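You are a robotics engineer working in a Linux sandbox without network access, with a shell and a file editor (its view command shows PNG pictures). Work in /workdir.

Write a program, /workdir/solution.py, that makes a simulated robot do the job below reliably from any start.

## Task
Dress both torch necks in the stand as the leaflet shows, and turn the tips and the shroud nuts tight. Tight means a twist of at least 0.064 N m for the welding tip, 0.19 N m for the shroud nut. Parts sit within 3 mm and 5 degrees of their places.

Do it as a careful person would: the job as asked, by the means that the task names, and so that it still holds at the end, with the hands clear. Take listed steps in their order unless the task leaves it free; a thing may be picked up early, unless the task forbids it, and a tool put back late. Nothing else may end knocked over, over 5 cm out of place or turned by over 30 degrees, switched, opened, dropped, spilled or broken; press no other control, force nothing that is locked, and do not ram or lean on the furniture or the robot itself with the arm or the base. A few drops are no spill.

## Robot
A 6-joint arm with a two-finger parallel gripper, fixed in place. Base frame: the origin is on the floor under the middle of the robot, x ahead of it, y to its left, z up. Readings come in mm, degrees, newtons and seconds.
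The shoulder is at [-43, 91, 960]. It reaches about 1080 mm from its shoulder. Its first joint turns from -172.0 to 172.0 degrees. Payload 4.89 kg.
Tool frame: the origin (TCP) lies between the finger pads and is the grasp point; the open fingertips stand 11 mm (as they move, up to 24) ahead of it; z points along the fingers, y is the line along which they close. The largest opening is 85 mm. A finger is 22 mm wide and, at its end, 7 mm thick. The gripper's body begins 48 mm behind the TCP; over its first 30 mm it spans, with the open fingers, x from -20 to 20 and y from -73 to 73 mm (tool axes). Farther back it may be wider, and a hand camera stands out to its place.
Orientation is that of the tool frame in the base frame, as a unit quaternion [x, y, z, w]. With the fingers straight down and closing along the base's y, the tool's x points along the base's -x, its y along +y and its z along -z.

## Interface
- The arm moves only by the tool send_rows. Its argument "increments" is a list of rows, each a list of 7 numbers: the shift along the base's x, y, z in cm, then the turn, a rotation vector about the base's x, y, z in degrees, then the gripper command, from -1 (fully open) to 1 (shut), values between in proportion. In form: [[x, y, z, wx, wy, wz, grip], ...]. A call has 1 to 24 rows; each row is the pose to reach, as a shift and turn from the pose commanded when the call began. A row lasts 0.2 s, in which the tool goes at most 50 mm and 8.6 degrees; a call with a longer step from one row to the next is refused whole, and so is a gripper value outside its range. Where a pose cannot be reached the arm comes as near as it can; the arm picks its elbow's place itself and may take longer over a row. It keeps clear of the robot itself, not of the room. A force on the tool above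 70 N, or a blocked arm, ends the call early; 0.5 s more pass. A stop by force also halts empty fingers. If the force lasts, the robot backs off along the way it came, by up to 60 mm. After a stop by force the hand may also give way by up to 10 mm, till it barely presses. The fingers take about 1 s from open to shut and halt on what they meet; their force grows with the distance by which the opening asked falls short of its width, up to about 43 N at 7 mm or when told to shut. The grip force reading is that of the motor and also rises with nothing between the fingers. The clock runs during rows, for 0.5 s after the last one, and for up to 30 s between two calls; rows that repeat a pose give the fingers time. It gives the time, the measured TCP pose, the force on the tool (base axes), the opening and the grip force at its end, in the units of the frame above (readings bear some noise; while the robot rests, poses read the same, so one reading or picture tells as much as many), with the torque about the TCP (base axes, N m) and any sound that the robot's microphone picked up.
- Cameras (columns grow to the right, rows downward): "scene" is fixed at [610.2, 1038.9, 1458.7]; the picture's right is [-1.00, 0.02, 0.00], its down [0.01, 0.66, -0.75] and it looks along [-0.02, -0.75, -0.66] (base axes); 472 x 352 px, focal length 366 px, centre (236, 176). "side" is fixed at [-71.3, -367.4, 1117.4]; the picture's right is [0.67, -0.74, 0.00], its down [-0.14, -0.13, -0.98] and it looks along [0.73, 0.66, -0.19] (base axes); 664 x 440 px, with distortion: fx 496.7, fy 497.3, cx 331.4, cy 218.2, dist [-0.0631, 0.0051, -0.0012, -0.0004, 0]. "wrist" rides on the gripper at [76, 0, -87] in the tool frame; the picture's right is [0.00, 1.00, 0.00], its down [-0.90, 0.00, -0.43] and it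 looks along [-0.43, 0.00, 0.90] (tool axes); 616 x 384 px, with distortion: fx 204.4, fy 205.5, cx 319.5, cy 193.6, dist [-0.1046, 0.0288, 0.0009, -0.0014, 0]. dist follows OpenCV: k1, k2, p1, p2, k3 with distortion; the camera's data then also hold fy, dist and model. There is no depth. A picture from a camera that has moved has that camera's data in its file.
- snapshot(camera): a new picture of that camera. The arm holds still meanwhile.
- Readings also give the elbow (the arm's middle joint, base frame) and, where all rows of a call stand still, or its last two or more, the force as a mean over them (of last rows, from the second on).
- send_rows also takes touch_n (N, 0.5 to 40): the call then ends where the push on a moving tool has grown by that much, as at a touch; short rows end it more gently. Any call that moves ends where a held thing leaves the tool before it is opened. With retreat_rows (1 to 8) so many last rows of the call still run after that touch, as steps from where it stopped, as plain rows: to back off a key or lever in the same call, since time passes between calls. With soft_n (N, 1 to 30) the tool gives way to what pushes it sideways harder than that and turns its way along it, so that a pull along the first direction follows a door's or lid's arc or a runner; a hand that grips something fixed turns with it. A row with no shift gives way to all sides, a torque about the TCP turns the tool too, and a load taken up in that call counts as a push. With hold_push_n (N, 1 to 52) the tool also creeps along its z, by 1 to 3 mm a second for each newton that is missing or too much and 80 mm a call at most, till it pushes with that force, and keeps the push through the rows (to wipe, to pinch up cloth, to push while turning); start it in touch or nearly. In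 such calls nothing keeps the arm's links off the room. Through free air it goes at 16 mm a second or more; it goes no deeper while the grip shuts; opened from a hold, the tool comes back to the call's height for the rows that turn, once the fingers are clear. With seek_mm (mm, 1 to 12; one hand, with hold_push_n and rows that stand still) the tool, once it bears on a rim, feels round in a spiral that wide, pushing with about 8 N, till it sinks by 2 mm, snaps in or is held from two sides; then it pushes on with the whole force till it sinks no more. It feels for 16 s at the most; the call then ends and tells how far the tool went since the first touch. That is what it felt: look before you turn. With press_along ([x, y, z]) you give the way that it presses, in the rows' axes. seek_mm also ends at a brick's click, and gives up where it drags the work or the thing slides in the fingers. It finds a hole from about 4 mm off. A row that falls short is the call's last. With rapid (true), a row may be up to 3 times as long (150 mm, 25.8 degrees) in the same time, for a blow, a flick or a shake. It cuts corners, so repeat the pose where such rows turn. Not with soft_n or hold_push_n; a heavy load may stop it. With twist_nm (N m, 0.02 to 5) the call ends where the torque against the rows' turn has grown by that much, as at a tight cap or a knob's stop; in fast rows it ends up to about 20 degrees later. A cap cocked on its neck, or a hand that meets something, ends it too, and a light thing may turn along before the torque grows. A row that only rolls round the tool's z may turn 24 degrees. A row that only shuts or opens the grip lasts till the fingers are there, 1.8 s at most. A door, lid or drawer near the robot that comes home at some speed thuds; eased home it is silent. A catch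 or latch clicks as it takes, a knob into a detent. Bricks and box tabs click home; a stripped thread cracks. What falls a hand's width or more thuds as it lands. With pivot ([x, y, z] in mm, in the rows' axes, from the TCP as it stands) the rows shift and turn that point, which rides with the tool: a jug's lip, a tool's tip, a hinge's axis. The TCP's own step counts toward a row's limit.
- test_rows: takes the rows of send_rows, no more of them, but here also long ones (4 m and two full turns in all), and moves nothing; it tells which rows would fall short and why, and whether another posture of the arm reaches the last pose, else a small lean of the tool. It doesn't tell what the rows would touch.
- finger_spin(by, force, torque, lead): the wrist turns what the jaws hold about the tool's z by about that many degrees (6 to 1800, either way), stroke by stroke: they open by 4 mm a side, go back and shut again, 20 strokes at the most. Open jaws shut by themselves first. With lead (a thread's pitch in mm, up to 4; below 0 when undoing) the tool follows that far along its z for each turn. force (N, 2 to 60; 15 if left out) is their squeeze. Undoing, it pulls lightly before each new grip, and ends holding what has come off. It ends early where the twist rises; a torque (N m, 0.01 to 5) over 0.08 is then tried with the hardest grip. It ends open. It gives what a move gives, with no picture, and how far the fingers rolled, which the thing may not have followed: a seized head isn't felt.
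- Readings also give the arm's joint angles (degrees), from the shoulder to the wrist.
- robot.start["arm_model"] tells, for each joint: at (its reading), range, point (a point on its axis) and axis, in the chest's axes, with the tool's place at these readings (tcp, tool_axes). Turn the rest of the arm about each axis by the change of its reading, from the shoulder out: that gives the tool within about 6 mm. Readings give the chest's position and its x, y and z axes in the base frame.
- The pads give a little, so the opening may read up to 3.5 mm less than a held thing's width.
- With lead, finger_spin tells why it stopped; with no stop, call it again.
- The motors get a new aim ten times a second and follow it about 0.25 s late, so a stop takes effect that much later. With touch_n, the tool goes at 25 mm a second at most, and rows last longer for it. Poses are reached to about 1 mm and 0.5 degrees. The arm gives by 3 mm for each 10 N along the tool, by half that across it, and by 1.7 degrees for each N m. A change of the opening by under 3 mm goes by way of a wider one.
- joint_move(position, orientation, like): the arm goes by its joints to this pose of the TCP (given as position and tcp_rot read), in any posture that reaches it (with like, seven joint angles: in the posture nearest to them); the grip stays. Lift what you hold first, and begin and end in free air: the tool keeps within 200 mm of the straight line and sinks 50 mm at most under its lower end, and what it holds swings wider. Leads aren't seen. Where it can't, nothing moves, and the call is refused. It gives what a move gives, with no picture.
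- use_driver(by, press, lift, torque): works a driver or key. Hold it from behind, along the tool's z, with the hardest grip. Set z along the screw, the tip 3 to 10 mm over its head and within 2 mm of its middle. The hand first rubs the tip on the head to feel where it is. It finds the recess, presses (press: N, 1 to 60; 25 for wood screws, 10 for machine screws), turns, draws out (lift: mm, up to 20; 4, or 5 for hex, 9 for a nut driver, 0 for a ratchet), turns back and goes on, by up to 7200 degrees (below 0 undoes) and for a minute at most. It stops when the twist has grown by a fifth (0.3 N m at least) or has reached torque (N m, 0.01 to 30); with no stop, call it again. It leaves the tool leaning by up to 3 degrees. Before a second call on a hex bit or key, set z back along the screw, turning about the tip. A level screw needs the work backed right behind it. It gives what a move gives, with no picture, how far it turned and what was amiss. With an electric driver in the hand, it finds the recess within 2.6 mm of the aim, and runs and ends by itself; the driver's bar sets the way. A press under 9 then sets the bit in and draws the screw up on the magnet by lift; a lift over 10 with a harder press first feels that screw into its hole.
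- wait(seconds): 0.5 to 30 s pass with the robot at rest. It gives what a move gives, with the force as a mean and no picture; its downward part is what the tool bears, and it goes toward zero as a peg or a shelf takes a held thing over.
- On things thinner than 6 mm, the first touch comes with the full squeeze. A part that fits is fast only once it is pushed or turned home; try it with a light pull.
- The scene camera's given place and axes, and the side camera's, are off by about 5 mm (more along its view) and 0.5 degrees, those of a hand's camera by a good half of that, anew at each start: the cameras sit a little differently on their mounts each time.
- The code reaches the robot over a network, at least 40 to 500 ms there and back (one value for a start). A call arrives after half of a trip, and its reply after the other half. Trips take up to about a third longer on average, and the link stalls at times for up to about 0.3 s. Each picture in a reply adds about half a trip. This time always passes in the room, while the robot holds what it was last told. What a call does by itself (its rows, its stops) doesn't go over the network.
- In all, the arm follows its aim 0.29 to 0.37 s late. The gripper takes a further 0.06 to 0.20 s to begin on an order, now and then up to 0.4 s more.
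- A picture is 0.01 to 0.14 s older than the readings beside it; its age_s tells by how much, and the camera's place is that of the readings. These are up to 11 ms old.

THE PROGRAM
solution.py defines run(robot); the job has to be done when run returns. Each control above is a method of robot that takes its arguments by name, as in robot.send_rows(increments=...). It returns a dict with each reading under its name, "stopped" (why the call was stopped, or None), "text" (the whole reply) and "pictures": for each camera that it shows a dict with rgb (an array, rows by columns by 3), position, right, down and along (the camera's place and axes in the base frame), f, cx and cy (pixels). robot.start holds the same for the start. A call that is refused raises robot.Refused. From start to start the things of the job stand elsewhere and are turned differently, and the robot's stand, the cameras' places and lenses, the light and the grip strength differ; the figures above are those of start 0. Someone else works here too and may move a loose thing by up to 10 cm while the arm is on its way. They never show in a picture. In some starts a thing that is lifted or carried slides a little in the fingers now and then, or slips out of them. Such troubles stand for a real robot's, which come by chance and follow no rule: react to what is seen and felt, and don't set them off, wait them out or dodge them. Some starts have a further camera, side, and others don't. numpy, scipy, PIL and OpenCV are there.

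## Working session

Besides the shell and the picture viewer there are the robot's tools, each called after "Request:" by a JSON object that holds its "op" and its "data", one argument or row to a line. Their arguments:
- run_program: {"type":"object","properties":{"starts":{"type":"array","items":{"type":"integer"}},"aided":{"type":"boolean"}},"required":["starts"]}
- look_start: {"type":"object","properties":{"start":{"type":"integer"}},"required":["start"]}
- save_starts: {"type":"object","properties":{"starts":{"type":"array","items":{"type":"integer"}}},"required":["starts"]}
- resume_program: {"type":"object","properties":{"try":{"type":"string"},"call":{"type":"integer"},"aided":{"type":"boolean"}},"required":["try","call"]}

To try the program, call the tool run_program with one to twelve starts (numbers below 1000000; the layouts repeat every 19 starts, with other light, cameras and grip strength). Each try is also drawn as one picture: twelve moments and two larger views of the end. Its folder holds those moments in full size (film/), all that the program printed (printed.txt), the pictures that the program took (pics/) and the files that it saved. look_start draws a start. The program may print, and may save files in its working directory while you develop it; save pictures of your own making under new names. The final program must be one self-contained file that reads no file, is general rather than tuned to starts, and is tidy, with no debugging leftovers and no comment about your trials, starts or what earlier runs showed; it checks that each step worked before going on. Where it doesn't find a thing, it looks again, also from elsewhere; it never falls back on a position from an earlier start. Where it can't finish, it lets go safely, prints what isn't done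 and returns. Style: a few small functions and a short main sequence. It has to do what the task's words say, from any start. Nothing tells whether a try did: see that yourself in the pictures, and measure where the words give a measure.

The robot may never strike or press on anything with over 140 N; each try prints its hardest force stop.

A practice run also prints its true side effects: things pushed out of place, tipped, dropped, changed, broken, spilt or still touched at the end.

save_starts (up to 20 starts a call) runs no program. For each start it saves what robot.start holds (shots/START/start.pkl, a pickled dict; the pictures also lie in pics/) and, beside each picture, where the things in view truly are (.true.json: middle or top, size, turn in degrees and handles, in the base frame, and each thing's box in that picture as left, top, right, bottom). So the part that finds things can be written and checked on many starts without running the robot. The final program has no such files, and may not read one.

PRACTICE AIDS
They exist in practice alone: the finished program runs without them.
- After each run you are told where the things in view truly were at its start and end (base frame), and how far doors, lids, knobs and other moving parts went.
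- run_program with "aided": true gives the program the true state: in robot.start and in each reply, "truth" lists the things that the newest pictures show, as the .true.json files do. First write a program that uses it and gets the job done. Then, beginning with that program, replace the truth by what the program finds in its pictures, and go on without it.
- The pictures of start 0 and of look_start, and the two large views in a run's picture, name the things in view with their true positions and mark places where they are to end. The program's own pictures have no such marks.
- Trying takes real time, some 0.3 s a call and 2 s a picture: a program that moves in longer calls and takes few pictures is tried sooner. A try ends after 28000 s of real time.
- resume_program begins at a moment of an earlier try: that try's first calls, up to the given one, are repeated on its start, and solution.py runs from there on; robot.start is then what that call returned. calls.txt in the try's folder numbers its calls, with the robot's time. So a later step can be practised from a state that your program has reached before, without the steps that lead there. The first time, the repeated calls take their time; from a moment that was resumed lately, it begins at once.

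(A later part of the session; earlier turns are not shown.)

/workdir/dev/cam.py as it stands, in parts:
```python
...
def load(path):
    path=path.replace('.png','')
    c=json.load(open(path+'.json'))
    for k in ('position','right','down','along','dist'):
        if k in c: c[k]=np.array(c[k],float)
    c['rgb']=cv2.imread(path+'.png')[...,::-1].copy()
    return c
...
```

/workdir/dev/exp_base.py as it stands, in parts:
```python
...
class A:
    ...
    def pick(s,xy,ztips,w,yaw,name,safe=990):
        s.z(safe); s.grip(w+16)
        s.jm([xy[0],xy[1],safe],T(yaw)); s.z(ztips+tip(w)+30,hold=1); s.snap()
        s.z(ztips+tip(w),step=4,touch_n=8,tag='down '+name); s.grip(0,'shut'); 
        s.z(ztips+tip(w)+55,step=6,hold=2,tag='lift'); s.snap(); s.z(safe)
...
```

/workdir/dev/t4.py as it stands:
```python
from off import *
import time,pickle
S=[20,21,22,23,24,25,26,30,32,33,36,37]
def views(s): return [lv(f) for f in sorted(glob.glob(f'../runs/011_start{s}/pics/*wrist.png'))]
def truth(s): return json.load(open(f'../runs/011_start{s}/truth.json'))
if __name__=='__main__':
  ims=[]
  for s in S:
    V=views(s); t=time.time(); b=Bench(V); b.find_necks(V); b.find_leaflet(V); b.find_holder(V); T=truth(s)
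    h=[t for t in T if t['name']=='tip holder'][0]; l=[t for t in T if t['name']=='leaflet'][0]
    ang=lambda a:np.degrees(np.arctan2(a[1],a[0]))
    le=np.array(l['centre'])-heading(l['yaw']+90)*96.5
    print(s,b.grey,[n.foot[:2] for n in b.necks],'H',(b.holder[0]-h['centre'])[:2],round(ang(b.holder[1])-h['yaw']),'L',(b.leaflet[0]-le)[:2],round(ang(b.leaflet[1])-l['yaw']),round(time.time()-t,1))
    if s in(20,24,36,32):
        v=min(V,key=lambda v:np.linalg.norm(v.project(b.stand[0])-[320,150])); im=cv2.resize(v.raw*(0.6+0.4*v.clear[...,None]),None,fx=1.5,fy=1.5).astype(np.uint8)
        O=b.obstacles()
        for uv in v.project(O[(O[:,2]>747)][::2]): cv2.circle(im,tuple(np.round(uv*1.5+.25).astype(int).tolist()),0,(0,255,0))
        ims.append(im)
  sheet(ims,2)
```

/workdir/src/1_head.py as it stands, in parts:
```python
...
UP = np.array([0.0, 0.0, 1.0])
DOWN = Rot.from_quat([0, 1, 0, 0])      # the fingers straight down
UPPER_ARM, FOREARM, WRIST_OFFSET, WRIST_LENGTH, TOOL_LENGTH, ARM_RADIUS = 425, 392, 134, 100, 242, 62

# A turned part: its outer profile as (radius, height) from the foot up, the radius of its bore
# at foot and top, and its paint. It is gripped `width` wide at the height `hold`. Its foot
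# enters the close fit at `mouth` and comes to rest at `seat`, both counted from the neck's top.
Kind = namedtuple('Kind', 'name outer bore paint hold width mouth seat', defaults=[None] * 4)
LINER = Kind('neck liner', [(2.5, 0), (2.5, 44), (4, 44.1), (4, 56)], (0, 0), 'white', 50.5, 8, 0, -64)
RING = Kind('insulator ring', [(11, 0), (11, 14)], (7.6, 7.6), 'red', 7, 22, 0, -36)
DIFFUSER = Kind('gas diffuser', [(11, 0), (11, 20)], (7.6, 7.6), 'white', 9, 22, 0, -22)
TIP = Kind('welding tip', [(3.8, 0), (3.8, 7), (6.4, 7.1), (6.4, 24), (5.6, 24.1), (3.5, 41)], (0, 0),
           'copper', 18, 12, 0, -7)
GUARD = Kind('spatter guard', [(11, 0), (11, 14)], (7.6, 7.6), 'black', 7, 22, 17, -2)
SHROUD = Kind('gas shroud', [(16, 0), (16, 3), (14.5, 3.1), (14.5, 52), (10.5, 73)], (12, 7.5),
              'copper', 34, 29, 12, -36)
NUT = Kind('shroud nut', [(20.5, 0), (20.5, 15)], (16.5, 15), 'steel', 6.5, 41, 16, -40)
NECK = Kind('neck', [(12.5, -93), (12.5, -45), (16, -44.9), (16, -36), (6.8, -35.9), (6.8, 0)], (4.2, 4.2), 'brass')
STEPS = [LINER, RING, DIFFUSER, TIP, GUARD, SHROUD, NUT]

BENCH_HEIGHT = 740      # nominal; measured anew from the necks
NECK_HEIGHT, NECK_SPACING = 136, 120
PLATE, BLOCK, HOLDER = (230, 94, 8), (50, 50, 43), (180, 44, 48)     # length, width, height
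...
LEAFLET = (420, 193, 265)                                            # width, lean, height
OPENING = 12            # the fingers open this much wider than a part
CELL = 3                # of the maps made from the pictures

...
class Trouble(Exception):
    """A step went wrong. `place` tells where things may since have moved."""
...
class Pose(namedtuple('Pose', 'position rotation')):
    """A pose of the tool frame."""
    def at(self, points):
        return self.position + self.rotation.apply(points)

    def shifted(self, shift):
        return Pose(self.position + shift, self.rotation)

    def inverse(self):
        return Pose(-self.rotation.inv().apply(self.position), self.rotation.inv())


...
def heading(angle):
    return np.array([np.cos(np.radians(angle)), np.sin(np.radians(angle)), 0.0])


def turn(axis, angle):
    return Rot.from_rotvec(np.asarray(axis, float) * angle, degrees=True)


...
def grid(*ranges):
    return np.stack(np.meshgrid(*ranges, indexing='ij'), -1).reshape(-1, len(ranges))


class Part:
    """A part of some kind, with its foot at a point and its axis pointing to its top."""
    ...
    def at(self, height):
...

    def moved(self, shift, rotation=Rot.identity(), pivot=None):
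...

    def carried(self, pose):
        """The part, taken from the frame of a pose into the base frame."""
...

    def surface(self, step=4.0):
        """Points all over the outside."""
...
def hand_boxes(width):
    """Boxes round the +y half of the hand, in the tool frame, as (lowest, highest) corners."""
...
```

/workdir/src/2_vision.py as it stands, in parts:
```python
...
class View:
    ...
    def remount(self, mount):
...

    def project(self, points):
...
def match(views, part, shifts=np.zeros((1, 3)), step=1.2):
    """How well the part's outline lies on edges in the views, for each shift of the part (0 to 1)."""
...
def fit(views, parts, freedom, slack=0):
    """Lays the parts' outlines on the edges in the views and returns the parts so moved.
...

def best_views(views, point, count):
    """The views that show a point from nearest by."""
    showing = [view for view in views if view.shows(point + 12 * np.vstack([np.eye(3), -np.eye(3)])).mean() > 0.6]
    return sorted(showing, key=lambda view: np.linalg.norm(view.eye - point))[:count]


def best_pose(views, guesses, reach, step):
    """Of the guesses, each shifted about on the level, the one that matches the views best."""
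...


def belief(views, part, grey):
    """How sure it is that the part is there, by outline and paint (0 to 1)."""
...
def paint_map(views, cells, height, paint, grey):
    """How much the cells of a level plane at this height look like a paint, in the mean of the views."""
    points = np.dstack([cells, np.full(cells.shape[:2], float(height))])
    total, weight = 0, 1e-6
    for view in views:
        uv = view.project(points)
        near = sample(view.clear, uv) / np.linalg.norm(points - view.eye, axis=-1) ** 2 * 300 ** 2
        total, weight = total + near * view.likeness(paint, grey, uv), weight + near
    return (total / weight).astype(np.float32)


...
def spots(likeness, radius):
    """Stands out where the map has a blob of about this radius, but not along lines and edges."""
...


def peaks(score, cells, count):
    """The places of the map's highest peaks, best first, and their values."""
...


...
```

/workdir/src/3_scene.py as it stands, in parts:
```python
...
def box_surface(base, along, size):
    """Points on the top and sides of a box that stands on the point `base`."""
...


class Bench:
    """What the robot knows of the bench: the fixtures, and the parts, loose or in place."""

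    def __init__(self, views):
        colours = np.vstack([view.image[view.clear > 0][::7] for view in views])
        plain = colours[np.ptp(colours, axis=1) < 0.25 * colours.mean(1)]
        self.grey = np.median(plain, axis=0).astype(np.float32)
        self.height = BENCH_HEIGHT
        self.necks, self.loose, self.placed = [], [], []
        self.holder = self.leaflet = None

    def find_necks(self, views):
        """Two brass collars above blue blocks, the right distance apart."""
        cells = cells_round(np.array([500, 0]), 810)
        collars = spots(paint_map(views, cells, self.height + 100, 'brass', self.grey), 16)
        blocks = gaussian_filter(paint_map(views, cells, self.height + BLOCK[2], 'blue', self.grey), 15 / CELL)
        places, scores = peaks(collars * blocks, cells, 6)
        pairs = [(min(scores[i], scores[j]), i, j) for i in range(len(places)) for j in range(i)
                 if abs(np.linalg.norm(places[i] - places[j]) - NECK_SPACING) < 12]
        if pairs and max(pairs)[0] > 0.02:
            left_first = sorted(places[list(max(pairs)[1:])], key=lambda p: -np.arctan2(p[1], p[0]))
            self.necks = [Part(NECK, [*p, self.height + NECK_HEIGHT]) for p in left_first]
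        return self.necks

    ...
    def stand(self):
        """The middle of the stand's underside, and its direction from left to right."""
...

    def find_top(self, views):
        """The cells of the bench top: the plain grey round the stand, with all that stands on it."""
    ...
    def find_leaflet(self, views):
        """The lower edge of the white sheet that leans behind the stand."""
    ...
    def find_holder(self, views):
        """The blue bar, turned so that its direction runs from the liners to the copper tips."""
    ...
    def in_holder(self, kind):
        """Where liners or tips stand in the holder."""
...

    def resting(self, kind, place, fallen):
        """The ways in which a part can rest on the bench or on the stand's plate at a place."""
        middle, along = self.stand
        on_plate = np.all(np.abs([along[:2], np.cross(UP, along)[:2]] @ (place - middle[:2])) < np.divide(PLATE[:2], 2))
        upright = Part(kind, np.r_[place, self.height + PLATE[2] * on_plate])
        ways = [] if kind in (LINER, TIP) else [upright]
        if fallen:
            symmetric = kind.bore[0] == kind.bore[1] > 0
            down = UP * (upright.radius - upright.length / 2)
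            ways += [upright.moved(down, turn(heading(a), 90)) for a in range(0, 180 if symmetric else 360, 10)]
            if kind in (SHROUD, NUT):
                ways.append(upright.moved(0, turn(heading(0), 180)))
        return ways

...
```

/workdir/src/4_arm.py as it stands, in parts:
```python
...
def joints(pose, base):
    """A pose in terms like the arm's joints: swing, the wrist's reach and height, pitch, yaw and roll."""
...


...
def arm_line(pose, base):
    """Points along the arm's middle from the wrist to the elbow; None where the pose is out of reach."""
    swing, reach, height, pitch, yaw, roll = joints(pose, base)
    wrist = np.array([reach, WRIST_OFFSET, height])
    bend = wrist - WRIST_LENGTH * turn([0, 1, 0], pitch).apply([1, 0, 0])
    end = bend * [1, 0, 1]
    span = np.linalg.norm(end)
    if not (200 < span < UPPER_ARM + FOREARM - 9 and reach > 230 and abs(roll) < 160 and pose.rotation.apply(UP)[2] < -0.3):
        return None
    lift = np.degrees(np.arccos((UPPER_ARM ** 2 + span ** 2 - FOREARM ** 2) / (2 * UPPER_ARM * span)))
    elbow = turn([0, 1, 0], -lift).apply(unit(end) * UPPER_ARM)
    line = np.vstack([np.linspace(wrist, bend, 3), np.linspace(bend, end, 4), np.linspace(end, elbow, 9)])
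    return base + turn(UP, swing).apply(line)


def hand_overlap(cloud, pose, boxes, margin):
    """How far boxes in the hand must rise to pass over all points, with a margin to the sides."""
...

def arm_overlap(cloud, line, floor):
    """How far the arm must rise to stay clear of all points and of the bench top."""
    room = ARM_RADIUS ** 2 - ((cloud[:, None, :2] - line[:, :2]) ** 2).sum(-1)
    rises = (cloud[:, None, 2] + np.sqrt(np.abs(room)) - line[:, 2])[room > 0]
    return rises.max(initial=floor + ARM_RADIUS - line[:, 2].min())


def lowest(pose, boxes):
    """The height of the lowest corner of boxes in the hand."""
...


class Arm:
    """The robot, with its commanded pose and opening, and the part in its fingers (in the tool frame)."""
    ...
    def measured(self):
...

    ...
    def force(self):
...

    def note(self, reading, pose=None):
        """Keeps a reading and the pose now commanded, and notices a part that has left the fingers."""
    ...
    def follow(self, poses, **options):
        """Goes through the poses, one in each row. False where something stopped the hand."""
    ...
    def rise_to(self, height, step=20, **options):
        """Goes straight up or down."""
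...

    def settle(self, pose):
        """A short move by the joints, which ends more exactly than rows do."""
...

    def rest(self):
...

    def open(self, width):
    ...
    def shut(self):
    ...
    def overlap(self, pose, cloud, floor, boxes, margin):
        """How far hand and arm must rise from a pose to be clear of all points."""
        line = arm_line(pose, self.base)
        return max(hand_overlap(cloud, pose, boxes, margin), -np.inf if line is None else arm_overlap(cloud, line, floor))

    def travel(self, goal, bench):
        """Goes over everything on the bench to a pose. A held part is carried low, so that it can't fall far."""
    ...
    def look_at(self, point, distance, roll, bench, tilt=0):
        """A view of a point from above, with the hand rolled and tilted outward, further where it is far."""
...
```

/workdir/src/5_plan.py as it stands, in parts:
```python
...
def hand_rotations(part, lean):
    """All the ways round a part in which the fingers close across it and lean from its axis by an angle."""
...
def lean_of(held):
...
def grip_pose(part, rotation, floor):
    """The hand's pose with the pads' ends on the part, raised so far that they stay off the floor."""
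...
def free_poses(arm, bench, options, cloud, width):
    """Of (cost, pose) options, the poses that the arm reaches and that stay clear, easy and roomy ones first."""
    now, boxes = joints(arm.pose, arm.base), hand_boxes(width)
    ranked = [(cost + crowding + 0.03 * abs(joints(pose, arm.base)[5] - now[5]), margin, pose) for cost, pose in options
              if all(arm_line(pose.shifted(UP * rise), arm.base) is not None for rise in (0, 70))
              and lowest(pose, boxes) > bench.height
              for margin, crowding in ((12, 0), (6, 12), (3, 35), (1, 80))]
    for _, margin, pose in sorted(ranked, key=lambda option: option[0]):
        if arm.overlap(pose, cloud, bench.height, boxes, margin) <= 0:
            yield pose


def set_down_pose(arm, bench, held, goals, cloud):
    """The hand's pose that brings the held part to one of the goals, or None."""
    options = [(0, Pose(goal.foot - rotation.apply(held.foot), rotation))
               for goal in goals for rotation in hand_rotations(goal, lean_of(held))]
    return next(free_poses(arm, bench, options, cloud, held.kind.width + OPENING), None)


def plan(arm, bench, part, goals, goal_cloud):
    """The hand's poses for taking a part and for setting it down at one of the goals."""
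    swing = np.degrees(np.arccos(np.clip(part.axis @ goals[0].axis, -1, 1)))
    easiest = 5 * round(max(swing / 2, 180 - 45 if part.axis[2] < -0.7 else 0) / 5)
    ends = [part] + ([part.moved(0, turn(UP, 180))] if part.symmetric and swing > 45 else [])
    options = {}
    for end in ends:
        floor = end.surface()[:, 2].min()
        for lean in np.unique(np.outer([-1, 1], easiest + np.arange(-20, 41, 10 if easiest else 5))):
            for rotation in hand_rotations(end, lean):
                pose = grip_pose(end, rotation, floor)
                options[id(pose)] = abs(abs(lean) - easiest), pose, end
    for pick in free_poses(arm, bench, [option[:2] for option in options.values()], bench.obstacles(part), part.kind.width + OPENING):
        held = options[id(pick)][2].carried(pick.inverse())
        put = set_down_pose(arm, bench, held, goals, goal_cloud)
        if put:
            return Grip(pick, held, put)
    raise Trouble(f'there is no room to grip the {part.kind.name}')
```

```bash
cd /workdir; python3 - <<'E'
p='/workdir/src/1_head.py'; s=open(p).read()
a=s.index("# A turned part"); b=s.index("NECK = Kind")
s=s[:a]+'''# A turned part: its outer profile as (radius, height) from the foot up, the radius of its bore
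# at foot and top, and its paint. It is gripped `width` wide at the height `hold`. Its foot
# enters the close fit at `mouth` and comes to rest at `seat`, both counted from the neck's top.
# A thread takes it further down by `depth`, at `pitch` a turn, and is tightened to `twist` (N m).
Kind = namedtuple('Kind', 'name outer bore paint hold width mouth seat thread', defaults=[None] * 5)
Thread = namedtuple('Thread', 'depth pitch twist')
LINER = Kind('neck liner', [(2.5, 0), (2.5, 44), (4, 44.1), (4, 56)], (0, 0), 'white', 50.5, 8, 0, -64)
RING = Kind('insulator ring', [(11, 0), (11, 14)], (7.6, 7.6), 'red', 7, 22, 0, -36)
DIFFUSER = Kind('gas diffuser', [(11, 0), (11, 20)], (7.6, 7.6), 'white', 9, 22, 0, -22)
TIP = Kind('welding tip', [(3.8, 0), (3.8, 7), (6.4, 7.1), (6.4, 24), (5.6, 24.1), (3.5, 41)], (0, 0),
           'copper', 18, 12, 0, -2, Thread(5, 1.25, 0.13))
GUARD = Kind('spatter guard', [(11, 0), (11, 14)], (7.6, 7.6), 'black', 7, 22, 17, -2)
SHROUD = Kind('gas shroud', [(16, 0), (16, 3), (14.5, 3.1), (14.5, 52), (10.5, 73)], (12, 7.5),
              'copper', 34, 29, 12, -36)
NUT = Kind('shroud nut', [(20.5, 0), (20.5, 15)], (16.5, 15), 'steel', 6.5, 41, 16, -36, Thread(4, 2, 0.3))
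'''+s[b:]
s=s.replace("CELL = 3 ","HOVER = 60              # the hand looks at a part from this far over its grip\nSURE, LIKELY = 0.38, 0.25       # beliefs that a part is there\nCELL = 3 ")
open(p,'w').write(s)

p='/workdir/src/2_vision.py'; s=open(p).read()
s=s.replace('''def best_views(''','''def refit(views, part, shifts, turns, slack=0):
    """The part as the views show it, where it may be off by these shifts and turns."""
    rows = [np.r_[shift, np.zeros(9)] for shift in shifts] + [np.r_[0, 0, 0, angle, np.zeros(6)] for angle in turns]
    return fit(views, [part], np.array(rows), slack)[0]


def best_views(''')
s=s.replace('''    return (total / weight).astype''','''    return (total / weight).astype''')
s=s.replace('''"""How much the cells of a level plane at this height look like a paint, in the mean of the views."""
    points = np.dstack([cells, np.full(cells.shape[:2], float(height))])''','''"""How much the cells of a map, raised to a height, look like a paint, in the mean of the views."""
    points = np.dstack([cells, np.broadcast_to(height, cells.shape[:2])])''')
open(p,'w').write(s)

p='/workdir/src/3_scene.py'; s=open(p).read()
a=s.index("    def __init__(self, views):"); b=s.index("    def find_necks")
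s=s[:a]+'''    def __init__(self):
        self.height = BENCH_HEIGHT
        self.necks, self.loose, self.placed = [], [], []
        self.grey = self.cells = self.top = self.holder = self.leaflet = None

    def find_grey(self, views):
        colours = np.vstack([view.image[view.clear > 0][::7] for view in views])
        self.grey = np.median(colours[np.ptp(colours, axis=1) < 0.25 * colours.mean(1)], axis=0).astype(np.float32)

'''+s[b:]
a=s.index("    def resting(")
s=s[:a]+'''    def fixtures(self):
        """The stand's plate and blocks and the holder, as boxes."""
        boxes = [(*self.holder, HOLDER)] if self.holder else []
        if self.necks:
            boxes += [(*self.stand, PLATE)] + [(neck.foot - UP * NECK_HEIGHT, self.stand[1], BLOCK) for neck in self.necks]
        return boxes

    def floor(self, places):
        """The height of what a part would rest on at these places."""
        heights = [np.all(np.abs((places - base[:2]) @ np.array([along, np.cross(UP, along)]).T[:2]) < np.divide(size[:2], 2), -1)
                   * size[2] for base, along, size in self.fixtures()]
        return self.height + np.max(heights, axis=0)

    def resting(self, kind, place, fallen):
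        """The ways in which a part can rest at a place."""
        upright = Part(kind, np.r_[place, self.floor(place)])
        ways = [] if kind in (LINER, TIP) else [upright]
        if fallen:
            r, z = np.array(kind.outer).T - [[0], [upright.length / 2]]
            sag = lambda angle: np.max(r * np.sin(np.radians(angle)) - z * np.cos(np.radians(angle)))
            angle = min(np.arange(86, 94, 0.25), key=sag)
            ways += [upright.moved(UP * (sag(angle) - upright.length / 2), turn(heading(a), angle))
                     for a in range(0, 180 if upright.symmetric else 360, 10)]
            if kind in (SHROUD, NUT):
                ways.append(upright.moved(0, turn(heading(0), 180)))
        return ways

    def is_free(self, places, radius):
        """Whether a part of this radius would find room at these places."""
        edge, along = self.leaflet
        free = ((places - edge[:2]) @ np.cross(UP, along)[:2] < -10) | (np.abs((places - edge[:2]) @ along[:2]) > LEAFLET[0] * 0.6)
        for part in self.loose + self.necks:
            free &= np.linalg.norm(places - part.middle[:2], axis=-1) > min(part.radius, part.length) + radius
        return free

    def search(self, kind, views, fallen):
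        """Where the views may show further parts of a kind: (belief, part) pairs, surest first."""
        model = Part(kind, UP)
        found = [(best_views(views, part.middle, 3), [part]) for part in self.in_holder(kind)]
        for height in [0.75 * model.length] * (kind not in (LINER, TIP)) + [model.radius] * fallen:
            likeness = paint_map(views, self.cells, self.floor(self.cells) + height, kind.paint, self.grey)
            for place in peaks(spots(likeness, model.radius) * self.top * self.is_free(self.cells, 5), self.cells, 16)[0]:
                found.append((best_views(views, np.r_[place, self.floor(place) + height], 3), self.resting(kind, place, fallen)))
        found = [(near, best_pose(near, [best_pose(near, ways, 12, 2)], 1.5, 0.5)) for near, ways in found if near]
        return sorted(((belief(near, part, self.grey), part) for near, part in found), key=lambda pair: -pair[0])

    def missing(self):
        """The kinds of which a part is unaccounted for, large ones first."""
        known = [part.kind for part in self.loose + self.placed]
        return [kind for kind in (NUT, SHROUD, RING, DIFFUSER, GUARD, TIP, LINER) if known.count(kind) < 2]

    def add(self, part):
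        if part.kind in self.missing() and self.is_free(part.middle[:2], 4):
            self.loose.append(part)

    def stack(self, neck):
        """The neck and the parts that are on it."""
        return [part for part in self.necks + self.placed if np.linalg.norm((part.foot - neck.foot)[:2]) < 10]

    def obstacles(self, without=()):
        """Points on the surface of everything that stands on the bench."""
        clouds = [np.zeros((0, 3))] + [box_surface(*box) for box in self.fixtures()]
        clouds += [part.surface() for part in self.necks + self.placed + self.loose if part not in without]
        if self.leaflet:
            edge, along = self.leaflet
            lattice = grid(np.linspace(-0.55, 0.55, 32), np.linspace(0, 1, 24))
            clouds.append(edge + lattice @ [along * LEAFLET[0], np.cross(UP, along) * LEAFLET[1] + UP * LEAFLET[2]])
        return np.vstack(clouds)


'''
open(p,'w').write(s)
p='/workdir/src/5_plan.py'; s=open(p).read()
s=s.replace("bench.obstacles(part)","bench.obstacles([part])")
open(p,'w').write(s)
E
cat > src/6_look.py <<'E'
# ---------------------------------------------------------------- looking about

def sweep(arm, bench, radius, distance):
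    """Views along an arc over the bench."""
    bearings = list(range(-60, 61, 20))
    bearings = bearings[::-1] if arm.pose.position[1] > 0 else bearings
    centre = np.r_[arm.base[:2], bench.height]
    return [arm.look_at(centre + radius * heading(bearing), distance, 90, bench) for bearing in bearings]


def views_round(arm, bench, point, distance):
    """Views of a point from three sides."""
    rolls = (-130, -10, 110) if joints(arm.pose, arm.base)[5] < 0 else (110, -10, -130)
    return [arm.look_at(point, distance, roll, bench) for roll in rolls]


def measure_necks(arm, bench):
    """Measures the necks from many sides, and with them how the camera sits on its mount."""
    left, right = (neck.foot for neck in bench.necks)
    views = views_round(arm, bench, left, 65) + views_round(arm, bench, right, 65)
    views += [arm.look_at((left + right) / 2, 110, roll, bench, tilt=35) for roll in (80, -10, -100)]
    freedom = np.zeros((11, 18))
    freedom[range(4), [0, 1, 6, 7]] = 10
    freedom[4, [2, 8]] = 3
    freedom[5:, 12:] = np.diag([4, 4, 4, 0.5, 0.5, 0.5])
    necks = fit(views, bench.necks, freedom, slack=12)
    if abs(np.linalg.norm(necks[0].foot - necks[1].foot) - NECK_SPACING) > 1.5 or min(match(views, neck) for neck in necks) < LIKELY:
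        return False
    bench.necks, bench.height, arm.mount = necks, necks[0].foot[2] - NECK_HEIGHT, views[0].mount
    return True


def survey(arm, bench):
    """Finds the stand and then everything round it."""
    views = []
    for radius in (740, 600, 820):
        views += sweep(arm, bench, radius, 340)
        bench.find_grey(views)
        if bench.find_necks(views):
            bench.find_leaflet(views)
            if measure_necks(arm, bench):
                break
    else:
        raise Trouble('the stand is nowhere to be seen')
    for view in views:
        view.remount(arm.mount)
    bench.find_top(views)
    bench.find_leaflet(views)
    bench.find_holder(views)
    for kind in bench.missing():
        for sure, part in bench.search(kind, views, fallen=False):
            if sure > (LIKELY if kind in (LINER, TIP) else SURE):
                bench.add(part)
    if bench.missing():
        look_again(arm, bench, bench.stand[0])


def inspect(arm, bench, guess):
    """Looks at a likely part from close by, to see whether it is one and how it rests."""
    views = views_round(arm, bench, guess.middle, 85)
    ways = [guess] + bench.resting(guess.kind, guess.middle[:2], fallen=True)
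    tries = sorted((best_pose(views, [way], 12, 2) for way in ways), key=lambda way: -match(views, way)[0])[:5]
    tries = [refit(views, way, [(2, 0, 0), (0, 2, 0), UP * 0.5], [(0.5, 0, 0), (0, 0.5, 0), UP * 5]) for way in tries]
    part = max(tries, key=lambda way: match(views, way)[0])
    if belief(views, part, bench.grey) > SURE:
        bench.add(part)


def look_again(arm, bench, place):
    """Sees which parts have moved and looks for all that are missing: round a place, then everywhere."""
    place = np.r_[place[:2], bench.height]
    for look in (lambda: views_round(arm, bench, place, 220), lambda: sweep(arm, bench, 820, 300), lambda: sweep(arm, bench, 560, 260)):
        views = look()
        for part in list(bench.loose):
            near = best_views(views, part.middle, 3)
            if near and np.linalg.norm(near[0].eye - part.middle) < 450 and belief(near, part, bench.grey) < LIKELY:
                bench.loose.remove(part)
        for kind in bench.missing():
            for sure, guess in bench.search(kind, views, fallen=True)[:3]:
                if sure > LIKELY and kind in bench.missing() and bench.is_free(guess.middle[:2], 4):
                    inspect(arm, bench, guess)
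        if not bench.missing():
            return


E
cat > src/7_steps.py <<'E'
# ---------------------------------------------------------------- handling a part

def take(arm, bench, part, goals, goal_cloud):
    """Looks at a part from close by, grips it and lifts it."""
    kind = part.kind
    arm.open(kind.width + OPENING)
    arm.travel(plan(arm, bench, part, goals, goal_cloud).pick.shifted(UP * HOVER), bench)
    views = [arm.look()]
    bench.loose.remove(part)
    part = refit(views, best_pose(views, [part], 6, 1), [(2, 0, 0), (0, 2, 0)], [UP * 3])
    if belief(views, part, bench.grey) < LIKELY:
        raise Trouble(f'the {kind.name} is no longer where it was', part.middle)
    grip = plan(arm, bench, part, goals, goal_cloud)
    hover = grip.pick.shifted(UP * HOVER)
    if (hover.rotation * arm.pose.rotation.inv()).magnitude() > 0.1:
        arm.travel(hover, bench)
    arm.settle(hover)
    if arm.rise_to(grip.pick.position[2] + 3, step=5, touch_n=8):
        arm.settle(grip.pick)
        if abs(arm.shut() - kind.width) < 3:
            arm.held = grip.held
            arm.rise_to(hover.position[2], step=6)
            return grip
        arm.open(kind.width + OPENING)
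    arm.rise_to(hover.position[2], step=10)
    raise Trouble(f'the fingers missed the {kind.name}', part.middle)


def measure_held(arm):
    """Sees whether the part has slid in the fingers."""
    view = arm.look()
    view.clear = view.frame
    x, y, z = view.pose.rotation.as_matrix().T
    part = arm.held.carried(view.pose)
    seen = refit([view], part, [x, 3 * z], [y], slack=8)
    if np.linalg.norm(view.project(seen.middle) - view.project(part.middle)) > 1.5:
        arm.held = seen.carried(view.pose.inverse())


def enter(arm, mouth):
    """Feels the held part's foot into or over the mouth. `mouth` is the hand's pose with the foot right at it."""
    side = np.cross(mouth.rotation.apply([0, 1, 0]), UP)
    for offset in (0, 1.3, -1.3, 2.6, -2.6, 3.9, -3.9):
        over = mouth.shifted(side * offset + UP * 3)
        arm.settle(over)
        arm.rest()
        weight = arm.force[2]
        arm.settle(over.shifted(UP * -6))
        arm.rest()
        if arm.force[2] - weight < 5.5:
            return over
        arm.settle(over)
    raise Trouble(f"the {arm.held.kind.name} doesn't go onto the neck")


def insert(arm, bench, neck, grip):
    """Carries the held part over the neck and lowers it as far as the hand has room."""
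    kind = grip.held.kind
    stack = np.vstack([part.surface(2) for part in bench.stack(neck)])
    seat = neck.at(kind.seat)
    over = grip.put.shifted(UP * (stack[:, 2].max() + 10 - seat[2]))
    arm.travel(over, bench)
    arm.settle(over)
    measure_held(arm)
    rotation = over.rotation * turn([0, 1, 0], lean_of(arm.held) - lean_of(grip.held))
    put = Pose(seat - rotation.apply(arm.held.foot), rotation)
    depth = put.position[2] + max(hand_overlap(stack, put, hand_boxes(kind.width), 1.5) + 1.2, -0.5)
    line = enter(arm, put.shifted(UP * (kind.mouth - kind.seat)))
    for _ in range(3):
        if arm.pose.position[2] < depth + 1.5 or arm.rise_to(depth, step=3, touch_n=8):
            break
        arm.settle(line.shifted(UP * (arm.measured.position[2] - line.position[2])))


def let_go(arm):
    arm.open(arm.held.kind.width + OPENING)
    arm.rise_to(arm.pose.position[2] + HOVER, step=8)


def twist(arm):
    """The torque with which the hand turns clockwise (N m), as a mean of several readings."""
    moments = []
    for _ in range(6):
        arm.rest()
        moments.append(arm.reading['moment'][2])
    return np.mean(moments)


def screw(arm, bench, neck, kind):
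    """Runs a threaded part down and turns it tight."""
    thread = kind.thread
    stack = np.vstack([part.surface(2) for part in bench.stack(neck)])
    bearing = np.degrees(np.arctan2(*(neck.foot - arm.base)[1::-1]))
    rotation = turn(UP, bearing + 100) * DOWN
    poses = [grip_pose(Part(kind, neck.at(kind.seat - down)), rotation, 0) for down in (0, thread.depth)]
    start, end = (pose.shifted(UP * max(hand_overlap(stack, pose, hand_boxes(kind.width), 1.5) + 1.2, 0)) for pose in poses)
    lead = thread.pitch * (start.position[2] - end.position[2]) / thread.depth
    if not (arm.held and abs(lean_of(arm.held)) < 2):
        if arm.held:
            let_go(arm)
        arm.travel(start.shifted(UP * HOVER), bench)
        arm.settle(start.shifted(UP * HOVER))
        arm.rise_to(start.position[2] + 3, step=5, touch_n=8)
        arm.settle(start)
    arm.held = None
    for _ in range(3):
        options = {'lead': lead} if lead > 0.5 else {}
        arm.note(arm.robot.finger_spin(by=900, force=15, torque=0.6 * thread.twist, **options))
        if 'twist' in arm.reading['text'].split('stopped')[-1]:
            break
    arm.pose = arm.measured
    arm.open(kind.width + OPENING)
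    arm.settle(end)
    arm.shut()
    for _ in range(10):
        arm.follow([Pose(arm.pose.position, turn(UP, -angle) * arm.pose.rotation) for angle in range(1, 21)], twist_nm=0.7 * thread.twist)
        if twist(arm) > thread.twist:
            break
    else:
        raise Trouble(f"the {kind.name} doesn't come tight")
    arm.open(kind.width + OPENING)
    arm.rise_to(arm.pose.position[2] + HOVER, step=8)


def height_on_neck(arm, bench, neck, kind):
    """How far over its seat the part sits on the neck; None where it isn't there."""
    views = [arm.look()]
    seat = Part(kind, neck.at(kind.seat - (kind.thread.depth if kind.thread else 0)))
    rises = np.arange(-2, 30, 0.5)
    beliefs = [belief(views, seat.moved(UP * rise), bench.grey) for rise in rises]
    return rises[np.argmax(beliefs)], max(beliefs)


def fit_part(arm, bench, kind, neck):
    """Puts one part of a kind on a neck, trying again after a mishap."""
    goal = Part(kind, neck.at(kind.seat))
    for _ in range(8):
        try:
            parts = [part for part in bench.loose if part.kind is kind]
            if not parts:
                raise Trouble(f'no {kind.name} is in sight', bench.stand[0])
            part = min(parts, key=lambda part: np.linalg.norm(part.middle - goal.middle))
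            grip = take(arm, bench, part, [goal], bench.obstacles(bench.stack(neck)))
            insert(arm, bench, neck, grip)
            if kind.thread:
                screw(arm, bench, neck, kind)
            else:
                let_go(arm)
            height_on_neck(arm, bench, neck, kind)
            bench.placed.append(goal.moved(-UP * (kind.thread.depth if kind.thread else 0)))
            return
        except Trouble as trouble:
            print(f'Trouble: {trouble}.')
            if trouble.place is None:
                raise
            look_again(arm, bench, trouble.place)
    raise Trouble(f'the {kind.name} could not be fitted')


def run(robot):
    arm, bench = Arm(robot), Bench()
    survey(arm, bench)
    for kind in STEPS:
        for neck in bench.necks:
            fit_part(arm, bench, kind, neck)
    arm.rise_to(arm.pose.position[2] + 40)
E
cd dev; cat > t9.py <<'E'
# planner on the true layouts, with a mock robot
from off import *
import pickle,time
from lay import truth
K={k.name:k for k in STEPS}
class Mock:
    def __init__(s,d): s.start=d; s.p=np.array(d['position']); s.R=Rot.from_quat(d['tcp_rot']); s.w=85; s.rows=0; s.bad=0; s.path=[]
    def rd(s): return {'position':s.p,'tcp_rot':s.R.as_quat(),'stopped':None,'grip_width':s.w,'joint angles':0,'contact_force':[0,0,0],'text':''}
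    def send_rows(s,increments,**k):
        A=np.array(increments); assert len(A)<=24; p0,R0=s.p,s.R
        for r in A:
            p=p0+r[:3]*10; R=Rot.from_rotvec(r[3:6],degrees=True)*R0
            assert np.linalg.norm(p-s.p)<50 and np.degrees((R*s.R.inv()).magnitude())<8.6,(np.linalg.norm(p-s.p),np.degrees((R*s.R.inv()).magnitude()))
            s.p,s.R=p,R; s.rows+=1; s.path.append(p)
            if arm_line(Pose(p,R),np.array([60,0,960])) is None: s.bad+=1
        return s.rd()
for s in list(range(19))[int(sys.argv[1])::2]:
    d,T=truth(s); rb=Mock(d); arm=Arm(rb); b=Bench()
    V=views=None
    import json
    N=pickle.load(open('/tmp/fix.pk','rb')).get(s)
    if N is None: continue
    b.necks=[Part(NECK,x) for x in N[0]]; b.leaflet,b.holder=N[1:3]
    b.loose=[Part(K[t['name']],t['centre'][:2]+[740]) for t in N[3] if t['name'] in K and K[t['name']] not in(LINER,TIP)]+b.in_holder(LINER)+b.in_holder(TIP)
    out=[]; t0=time.time()
    for kind in STEPS:
        for neck in b.necks:
            goal=Part(kind,neck.at(kind.seat)); part=min([p for p in b.loose if p.kind is kind],key=lambda p:np.linalg.norm(p.middle-goal.middle))
            try:
                g=plan(arm,b,part,[goal],b.obstacles(b.stack(neck)))
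                m=max([m for m in(1,3,6,12) if arm.overlap(g.pick,b.obstacles([part]),740,hand_boxes(kind.width+12),m)<=0])
                out.append('%d/%d'%(round(lean_of(g.held)),m))
                rb.w=kind.width+12; arm.held=None; arm.travel(g.pick.shifted(UP*60),b); b.loose.remove(part); rb.w=kind.width; arm.reading['grip_width']=rb.w; arm.held=g.held
                st=np.vstack([p.surface() for p in b.stack(neck)]); arm.travel(g.put.shifted(UP*(st[:,2].max()+10-goal.foot[2])),b)
            except Trouble as e: out.append('XX'); b.loose.remove(part)
            b.placed.append(goal)
    print(s,' '.join(out),'rows',rb.rows,'unreach',rb.bad,'zmax',round(max(p[2] for p in rb.path[30:])),round(time.time()-t0,1),flush=True)
E
python3 - <<'E'
import sys; sys.path.insert(0,'/workdir/dev')
from t4 import *
out={}
for s in S:
    m,n,c,top,l,h=pickle.load(open(f'/tmp/b{s}.pk','rb')); out[s%19]=(n,l,h,truth(s))
pickle.dump(out,open('/tmp/fix.pk','wb'))
E
export OMP_NUM_THREADS=1; python3 t9.py 0 & python3 t9.py 1; wait
```

```text
2 0/12 0/12 0/12 0/12 0/12 0/12 0/12 0/12 0/12 -15/12 0/12 0/12 0/12 0/12 rows 399 unreach 0 zmax 982 33.4
1 0/12 0/12 0/12 0/12 0/12 0/12 0/12 0/12 0/12 0/12 -10/12 0/12 0/12 0/12 rows 446 unreach 0 zmax 988 40.1
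4 0/12 0/12 0/12 0/12 0/12 -20/12 0/12 0/12 -10/12 0/12 0/12 0/12 0/12 0/12 rows 454 unreach 0 zmax 982 29.5
3 0/12 0/12 0/12 -30/12 0/12 0/12 0/12 0/12 0/12 0/12 0/12 0/12 0/12 0/12 rows 428 unreach 0 zmax 982 25.5
5 0/12 0/12 0/12 0/12 0/12 0/12 0/12 0/12 0/12 0/12 0/12 0/12 0/12 0/12 rows 434 unreach 0 zmax 982 23.3
7 0/12 0/12 0/12 0/12 0/12 -5/12 0/12 0/12 0/12 -10/12 0/12 0/12 0/12 0/12 rows 437 unreach 0 zmax 982 26.5
6 0/12 0/12 0/12 0/12 0/12 0/12 0/12 0/12 0/12 0/12 0/12 0/12 20/3 0/12 rows 437 unreach 0 zmax 982 62.6
11 0/12 0/12 0/12 -20/12 0/12 0/12 0/12 0/12 0/12 0/12 0/12 0/12 0/12 -5/12 rows 430 unreach 0 zmax 982 28.4
14 0/12 0/12 0/12 XX 0/12 -5/12 0/12 0/12 -10/12 0/12 0/12 0/12 0/12 0/12 rows 391 unreach 3 zmax 982 26.7
13 0/12 0/12 0/12 0/12 0/12 0/12 0/12 0/12 0/12 0/12 0/12 0/12 0/12 0/12 rows 492 unreach 0 zmax 982 35.7
18 0/12 0/12 0/12 0/12 0/12 0/12 0/12 0/12 0/12 0/12 0/12 0/12 0/12 0/12 rows 452 unreach 0 zmax 982 36.6
17 0/12 0/12 0/12 0/12 0/12 0/12 0/12 0/12 -15/12 -25/12 0/12 0/12 0/12 0/12 rows 384 unreach 0 zmax 982 31.1
```

```bash
cd /workdir/dev; cat > t10.py <<'E'
from off import *
import pickle,time,cProfile
K={k.name:k for k in STEPS}
N=pickle.load(open('/tmp/fix.pk','rb'))[14]
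b=Bench(); b.necks=[Part(NECK,x) for x in N[0]]; b.leaflet,b.holder=N[1:3]
b.loose=[Part(K[t['name']],t['centre'][:2]+[740]) for t in N[3] if t['name'] in K and K[t['name']] not in(LINER,TIP)]
base=np.array([60,0,960])
print(N[0],N[1]); 
for p in b.loose: print(p.kind.name,p.foot,round(np.linalg.norm((p.foot-base)[:2])))
part=max([p for p in b.loose if p.kind is RING],key=lambda p:np.linalg.norm((p.foot-base)[:2]))
C=b.obstacles([part])
for lean in(-60,-50,-40,-35,-30,30,35,40,50,60):
    for R in hand_rotations(part,lean):
        P=grip_pose(part,R,740); L=arm_line(P,base)
        if L is not None: print(lean,joints(P,base),hand_overlap(C,P,hand_boxes(34),3).round(),arm_overlap(C,L,740).round(),arm_line(P.shifted(UP*70),base) is not None)
E
python3 t10.py
```

```text
[array([770., 453., 876.]), array([770., 336., 876.])] (array([905. , 331.5, 740. ]), array([ 0., -1.,  0.]))
insulator ring [892. 600. 740.] 1026
gas diffuser [682. 477. 740.] 784
spatter guard [648. 622. 740.] 856
gas shroud [734. 238. 740.] 715
insulator ring [689. 397. 740.] 744
gas diffuser [774. 588. 740.] 925
spatter guard [844. 531. 740.] 947
gas shroud [705. 152. 740.] 663
shroud nut [854. -25. 740.] 794
shroud nut [608. -17. 740.] 548
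-60 [ 35.57 844.16 -76.07 -54.63 -30.25 -19.67] 48.0 67.0 True
-60 [ 31.94 809.89 -76.07 -58.89 -14.62  -8.66] 48.0 22.0 True
-60 [ 27.81 792.73 -76.07 -59.98   1.9    1.1 ] 26.0 119.0 True
-60 [ 23.69 794.97 -76.07 -58.21  18.34  11.04] 65.0 123.0 True
-60 [ 20.12 816.29 -76.07 -53.04  33.73  22.67] 66.0 129.0 True
-60 [ 17.48 853.92 -76.07 -42.93  46.93  38.14] 31.0 121.0 True
-50 [ 34.54 863.49 -39.22 -44.47 -25.75 -23.87] 20.0 61.0 True
-50 [ 31.41 834.07 -39.22 -48.82 -12.5  -10.72] 19.0 11.0 True
-50 [ 27.88 819.42 -39.22 -49.98   1.62   1.36] 3.0 80.0 True
-50 [ 24.36 821.32 -39.22 -48.12  15.66  13.61] 30.0 86.0 True
-50 [ 21.29 839.56 -39.22 -42.92  28.63  27.26] 27.0 84.0 True
-50 [ 18.96 871.91 -39.22 -33.65  39.45  43.67] 17.0 73.0 True
-40 [ 30.81 863.6   -7.81 -38.92 -10.09 -12.24] -4.0 20.0 True
-40 [ 27.96 851.79  -7.81 -39.98   1.31   1.56] -23.0 42.0 True
-40 [ 25.13 853.32  -7.81 -38.28  12.62  15.48] 1.0 48.0 True
-40 [ 22.62 868.04  -7.81 -33.69  22.97  30.34] -3.0 41.0 True
-40 [ 20.67 894.31  -7.81 -26.07  31.48  46.86] 9.0 26.0 True
-35 [ 30.49 880.12   5.54 -34.01  -8.81 -12.79] -14.0 14.0 True
-35 [ 28.   869.8    5.54 -34.98   1.15   1.64] -35.0 22.0 True
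-35 [ 25.53 871.14   5.54 -33.43  11.02  16.15] -16.0 27.0 True
-35 [ 23.32 884.     5.54 -29.32  20.03  31.39] -11.0 20.0 True
-30 [ 28.05 888.86  17.19 -29.99   0.98   1.69] -26.0 0.0 True
-30 [ 25.94 890.    17.19 -28.62   9.4   16.66] -19.0 8.0 True
35 [  23.32  884.      5.54  -29.32   20.03 -148.61] -11.0 20.0 True
40 [  22.62  868.04   -7.81  -33.69   22.97 -149.66] -10.0 41.0 True
40 [  20.67  894.31   -7.81  -26.07   31.48 -133.14] 9.0 26.0 True
50 [ 34.54 863.49 -39.22 -44.47 -25.75 156.13] -7.0 61.0 True
50 [  21.29  839.56  -39.22  -42.92   28.63 -152.74] 25.0 84.0 True
50 [  18.96  871.91  -39.22  -33.65   39.45 -136.33] 17.0 73.0 True
60 [  20.12  816.29  -76.07  -53.04   33.73 -157.33] 66.0 129.0 True
60 [  17.48  853.92  -76.07  -42.93   46.93 -141.86] 31.0 121.0 True
```

```bash
cd /workdir; python3 - <<'E'
p='/workdir/src/4_arm.py'; s=open(p).read()
s=s.replace("    bend = wrist - WRIST_LENGTH * turn([0, 1, 0], pitch).apply([1, 0, 0])\n","    back = -turn([0, 1, 0], pitch).apply([1, 0, 0])\n    bend = wrist + WRIST_LENGTH * back\n")
s=s.replace("np.linspace(wrist, bend, 3), np.linspace(bend, end, 4), np.linspace(end, elbow, 9)","np.linspace(wrist, bend + 20 * back, 4), np.linspace(bend, end - [0, 20, 0], 5), np.linspace(end, elbow, 10)")
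s=s.replace("def arm_overlap(cloud, line, floor):","def arm_overlap(cloud, line, floor, radius):").replace("ARM_RADIUS ** 2 -","radius ** 2 -").replace("floor + ARM_RADIUS -","floor + radius -")
s=s.replace("""        return max(hand_overlap(cloud, pose, boxes, margin), -np.inf if line is None else arm_overlap(cloud, line, floor))
""","""        hand = hand_overlap(cloud, pose, boxes, margin)
        return hand if line is None else max(hand, arm_overlap(cloud, line, floor, ARM_RADIUS + margin))
""")
open(p,'w').write(s)
p='/workdir/src/1_head.py'; s=open(p).read()
s=s.replace("100, 242, 62","100, 242, 48")
open(p,'w').write(s)
p='/workdir/src/5_plan.py'; s=open(p).read()
a=s.index("    ranked = ["); b=s.index("def set_down_pose")
s=s[:a]+'''    options = [(cost + 0.03 * abs(joints(pose, arm.base)[5] - now[5]), pose) for cost, pose in options]
    ranked = [(cost + crowding, margin, pose) for cost, pose in options for margin, crowding in ((12, 0), (6, 12), (3, 35), (1, 80))]
    for _, margin, pose in sorted(ranked, key=lambda option: option[0]):
        if (all(arm_line(pose.shifted(UP * rise), arm.base) is not None for rise in (0, HOVER + 10))
                and lowest(pose, boxes) > bench.height and arm.overlap(pose, cloud, bench.height, boxes, margin) <= 0):
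            yield pose


'''+s[b:]
open(p,'w').write(s)
E
cat > dev/hooks.py <<'E'


# ======== dev hooks
import time as _t, pickle as _pk, traceback as _tb, functools as _ft
np.set_printoptions(suppress=True, linewidth=200, precision=2)
_log = open('log.txt', 'w'); _G = {'views': [], 'tag': [], 'truth': None, 't0': _t.time()}
def say(*a):
    arm = _G.get('arm'); print_('%6.1f' % (arm.reading['t'] if arm else 0), *a, file=_log, flush=True)
print_ = print
def print(*a): say('PRINT', *a)
def pp(p): return '%s %s ax %s' % (p.kind.name, p.middle.round(1), p.axis.round(3)) if p is not None else None
def true_near(p):
    T = [t for t in (_G['truth'] or []) if t['name'] == p.kind.name]
    if not T: return ''
    t = min(T, key=lambda t: np.linalg.norm(p.middle - t['centre']))
    return 'TRUE d=%s tilt %s' % ((p.middle - t['centre']).round(1), t['tilt'])
def _wrap(name, after=None, holder=None):
    g = globals() if holder is None else None
    f = g[name] if g else getattr(holder, name)
    @_ft.wraps(f)
    def w(*a, **k):
        _G['tag'].append(name)
        try:
            r = f(*a, **k)
            if after: after(r, *a, **k)
            return r
        finally: _G['tag'].pop()
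    if g: g[name] = w
    else: setattr(holder, name, w)
class _Robot:
    def __init__(s, robot): s.r = robot; s.start = robot.start
    def __getattr__(s, n):
        def f(**k):
            r = getattr(s.r, n)(**k)
            if n == 'snapshot': _G['truth'] = r.get('truth'); _G['pic'] = r['pictures'][k['camera']]; return r
            ex = [l for l in r['text'].split('\n') if not l.startswith(('t:', 'position', 'tcp_rot', 'contact_f', 'moment', 'grip_w', 'grasp_f', 'joint', 'elbow', 'chest', 'mean f', 'truth'))]
            print_(r['t'], '/'.join(_G['tag'][-2:]), n, len(k.get('increments', [])), {a: b for a, b in k.items() if a not in ('increments', 'like', 'orientation', 'position')}, np.round(k.get('position', []), 1), r['position'], 'F', r.get('mean force', r['contact_force']), 'M', r['moment'], 'w', r['grip_width'], 'j6', r['joint angles'][6], '|'.join(ex)[:200], file=_G['calls'], flush=True)
            if ex and n != 'finger_spin' and 'as much as was asked' not in r['text']: say('   REPLY', '/'.join(_G['tag']), '|'.join(ex)[:160])
            if n == 'finger_spin': say('   spin', '|'.join(ex)[:160])
            return r
        return f
_G['calls'] = open('moves.txt', 'w')
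def _looked(v, arm):
    d = dict(_G['pic']); d['rgb'] = cv2.imencode('.png', d['rgb'][..., ::-1])[1].tobytes(); h = arm.held
    _G['views'].append(dict(pic=d, p=v.pose.position, q=v.pose.rotation.as_quat(), w=arm.reading['grip_width'], mount=arm.mount, tag=list(_G['tag']), t=arm.reading['t'], truth=_G['truth'],
        held=None if h is None else (h.kind.name, h.foot, h.axis), job=_G.get('job')))
    _pk.dump(_G['views'][-1], _G['vf']); _G['vf'].flush()
_G['vf'] = open('views.pk', 'wb')
_wrap('look', _looked, Arm); _wrap('travel', None, Arm)
_wrap('measure_necks', lambda r, arm, b: say('necks', r, b.necks[0].foot, b.necks[1].foot, np.linalg.norm(b.necks[0].foot - b.necks[1].foot).round(2), 'mount', arm.mount))
_wrap('survey', lambda r, arm, b: say('survey: missing', [k.name for k in b.missing()], 'holder', b.holder, 'leaflet', b.leaflet, *['\n      ' + pp(p) for p in b.loose]))
_wrap('search', lambda r, b, kind, views, fallen: say('search', kind.name, fallen, [(round(float(s), 2), p.middle.round().tolist(), round(float(p.axis[2]), 1)) for s, p in r[:4]]), Bench)
_wrap('add', lambda r, b, p: _G['tag'][0] != 'survey' and say('add', pp(p), true_near(p)), Bench)
_wrap('plan', lambda g, arm, b, p, *a: say(' plan', pp(p), true_near(p), 'lean %.0f' % lean_of(g.held), 'roll %.0f %.0f' % (joints(g.pick, arm.base)[5], joints(g.put, arm.base)[5])))
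_wrap('belief', lambda r, views, p, grey: _G['tag'][-2] in ('take', 'inspect') and say('  belief %.2f' % r, pp(p), true_near(p)))
_wrap('refit', lambda r, views, p, *a, **k: _G['tag'][-2] == 'measure_held' and say('  held', views[0].pose.rotation.inv().apply(r.middle - p.middle), 'px %.1f' % np.linalg.norm(views[0].project(r.middle) - views[0].project(p.middle)), 'match %.2f' % match(views, r)[0], 'planned vs', true_near(p)))
_wrap('enter', lambda r, arm, mouth: say('  entered', (r.position - mouth.position)[:2], 'F', arm.force))
_wrap('insert', lambda r, arm, *a: say('  lowered', arm.measured.position, 'F', arm.force))
_wrap('twist', lambda r, arm: say('   twist %.3f' % r, 'j6', arm.reading['joint angles'][6], 'w', arm.reading['grip_width']))
_wrap('height_on_neck', lambda r, arm, b, neck, kind: say('  on neck', r, true_near(Part(kind, neck.at(kind.seat - (kind.thread.depth if kind.thread else 0))))))
for _n in ('take', 'measure_held', 'screw', 'inspect', 'look_again', 'sweep'): _wrap(_n)
_fit_part = fit_part
def fit_part(arm, bench, kind, neck):
    _G['job'] = (kind.name, neck.foot); say('##', kind.name, 'real %.0f' % (_t.time() - _G['t0'])); return _fit_part(arm, bench, kind, neck)
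_init = Arm.__init__
def _init2(s, robot): _init(s, robot); _G['arm'] = s
Arm.__init__ = _init2
_run = run
def run(robot):
    try: _run(_Robot(robot)); say('END real %.0f' % (_t.time() - _G['t0']))
    except Exception: say('EXC', _tb.format_exc())
E
cat > build.sh <<'E'
#!/bin/bash
# build.sh [extra files]: final = no args
cd /workdir; cat src/[1-9]_*.py "$@" > solution.py; python3 -m py_compile solution.py && wc -l solution.py
E
chmod +x build.sh; ./build.sh dev/hooks.py; cd dev; export OMP_NUM_THREADS=1; python3 t9.py 0 & python3 t9.py 1; wait
```

```text
1099 solution.py
2 0/12 0/12 0/12 0/12 0/12 0/12 0/12 0/12 0/12 -15/12 0/12 0/12 0/12 0/12 rows 399 unreach 0 zmax 982 28.4
1 0/12 0/12 0/12 0/12 0/12 0/12 0/12 0/12 0/12 0/12 -10/12 0/12 0/12 0/12 rows 446 unreach 0 zmax 988 36.4
4 0/12 0/12 0/12 0/12 0/12 -20/12 0/12 0/12 -10/12 0/12 0/12 0/12 0/12 0/12 rows 454 unreach 0 zmax 982 25.8
3 0/12 0/12 0/12 -35/12 0/12 0/12 0/12 0/12 0/12 0/12 0/12 0/12 0/12 0/12 rows 433 unreach 0 zmax 982 22.4
5 0/12 0/12 0/12 0/12 0/12 0/12 0/12 0/12 0/12 0/12 0/12 0/12 0/12 0/12 rows 434 unreach 0 zmax 982 17.4
7 0/12 0/12 0/12 0/12 0/12 -5/12 0/12 0/12 0/12 -10/12 0/12 0/12 0/12 0/12 rows 437 unreach 0 zmax 982 18.7
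6 0/12 0/12 0/12 0/12 0/12 0/12 0/12 0/12 0/12 0/12 0/12 0/12 20/3 0/12 rows 437 unreach 0 zmax 982 57.9
11 0/12 0/12 0/12 -20/12 0/12 0/12 0/12 0/12 0/12 0/12 0/12 0/12 0/12 -5/12 rows 430 unreach 0 zmax 982 18.7
14 0/12 0/12 0/12 -30/6 0/12 -5/12 0/12 0/12 -10/12 0/12 0/12 0/12 0/12 0/12 rows 423 unreach 3 zmax 982 21.5
13 0/12 0/12 0/12 0/12 0/12 0/12 0/12 0/12 0/12 0/12 0/12 0/12 0/12 0/12 rows 492 unreach 0 zmax 982 23.0
17 0/12 0/12 0/12 0/12 0/12 0/12 0/12 0/12 -15/12 -25/12 0/12 0/12 0/12 0/12 rows 386 unreach 0 zmax 982 16.7
18 0/12 0/12 0/12 0/12 0/12 0/12 0/12 0/12 0/12 0/12 0/12 0/12 0/12 0/12 rows 452 unreach 0 zmax 982 20.9
```

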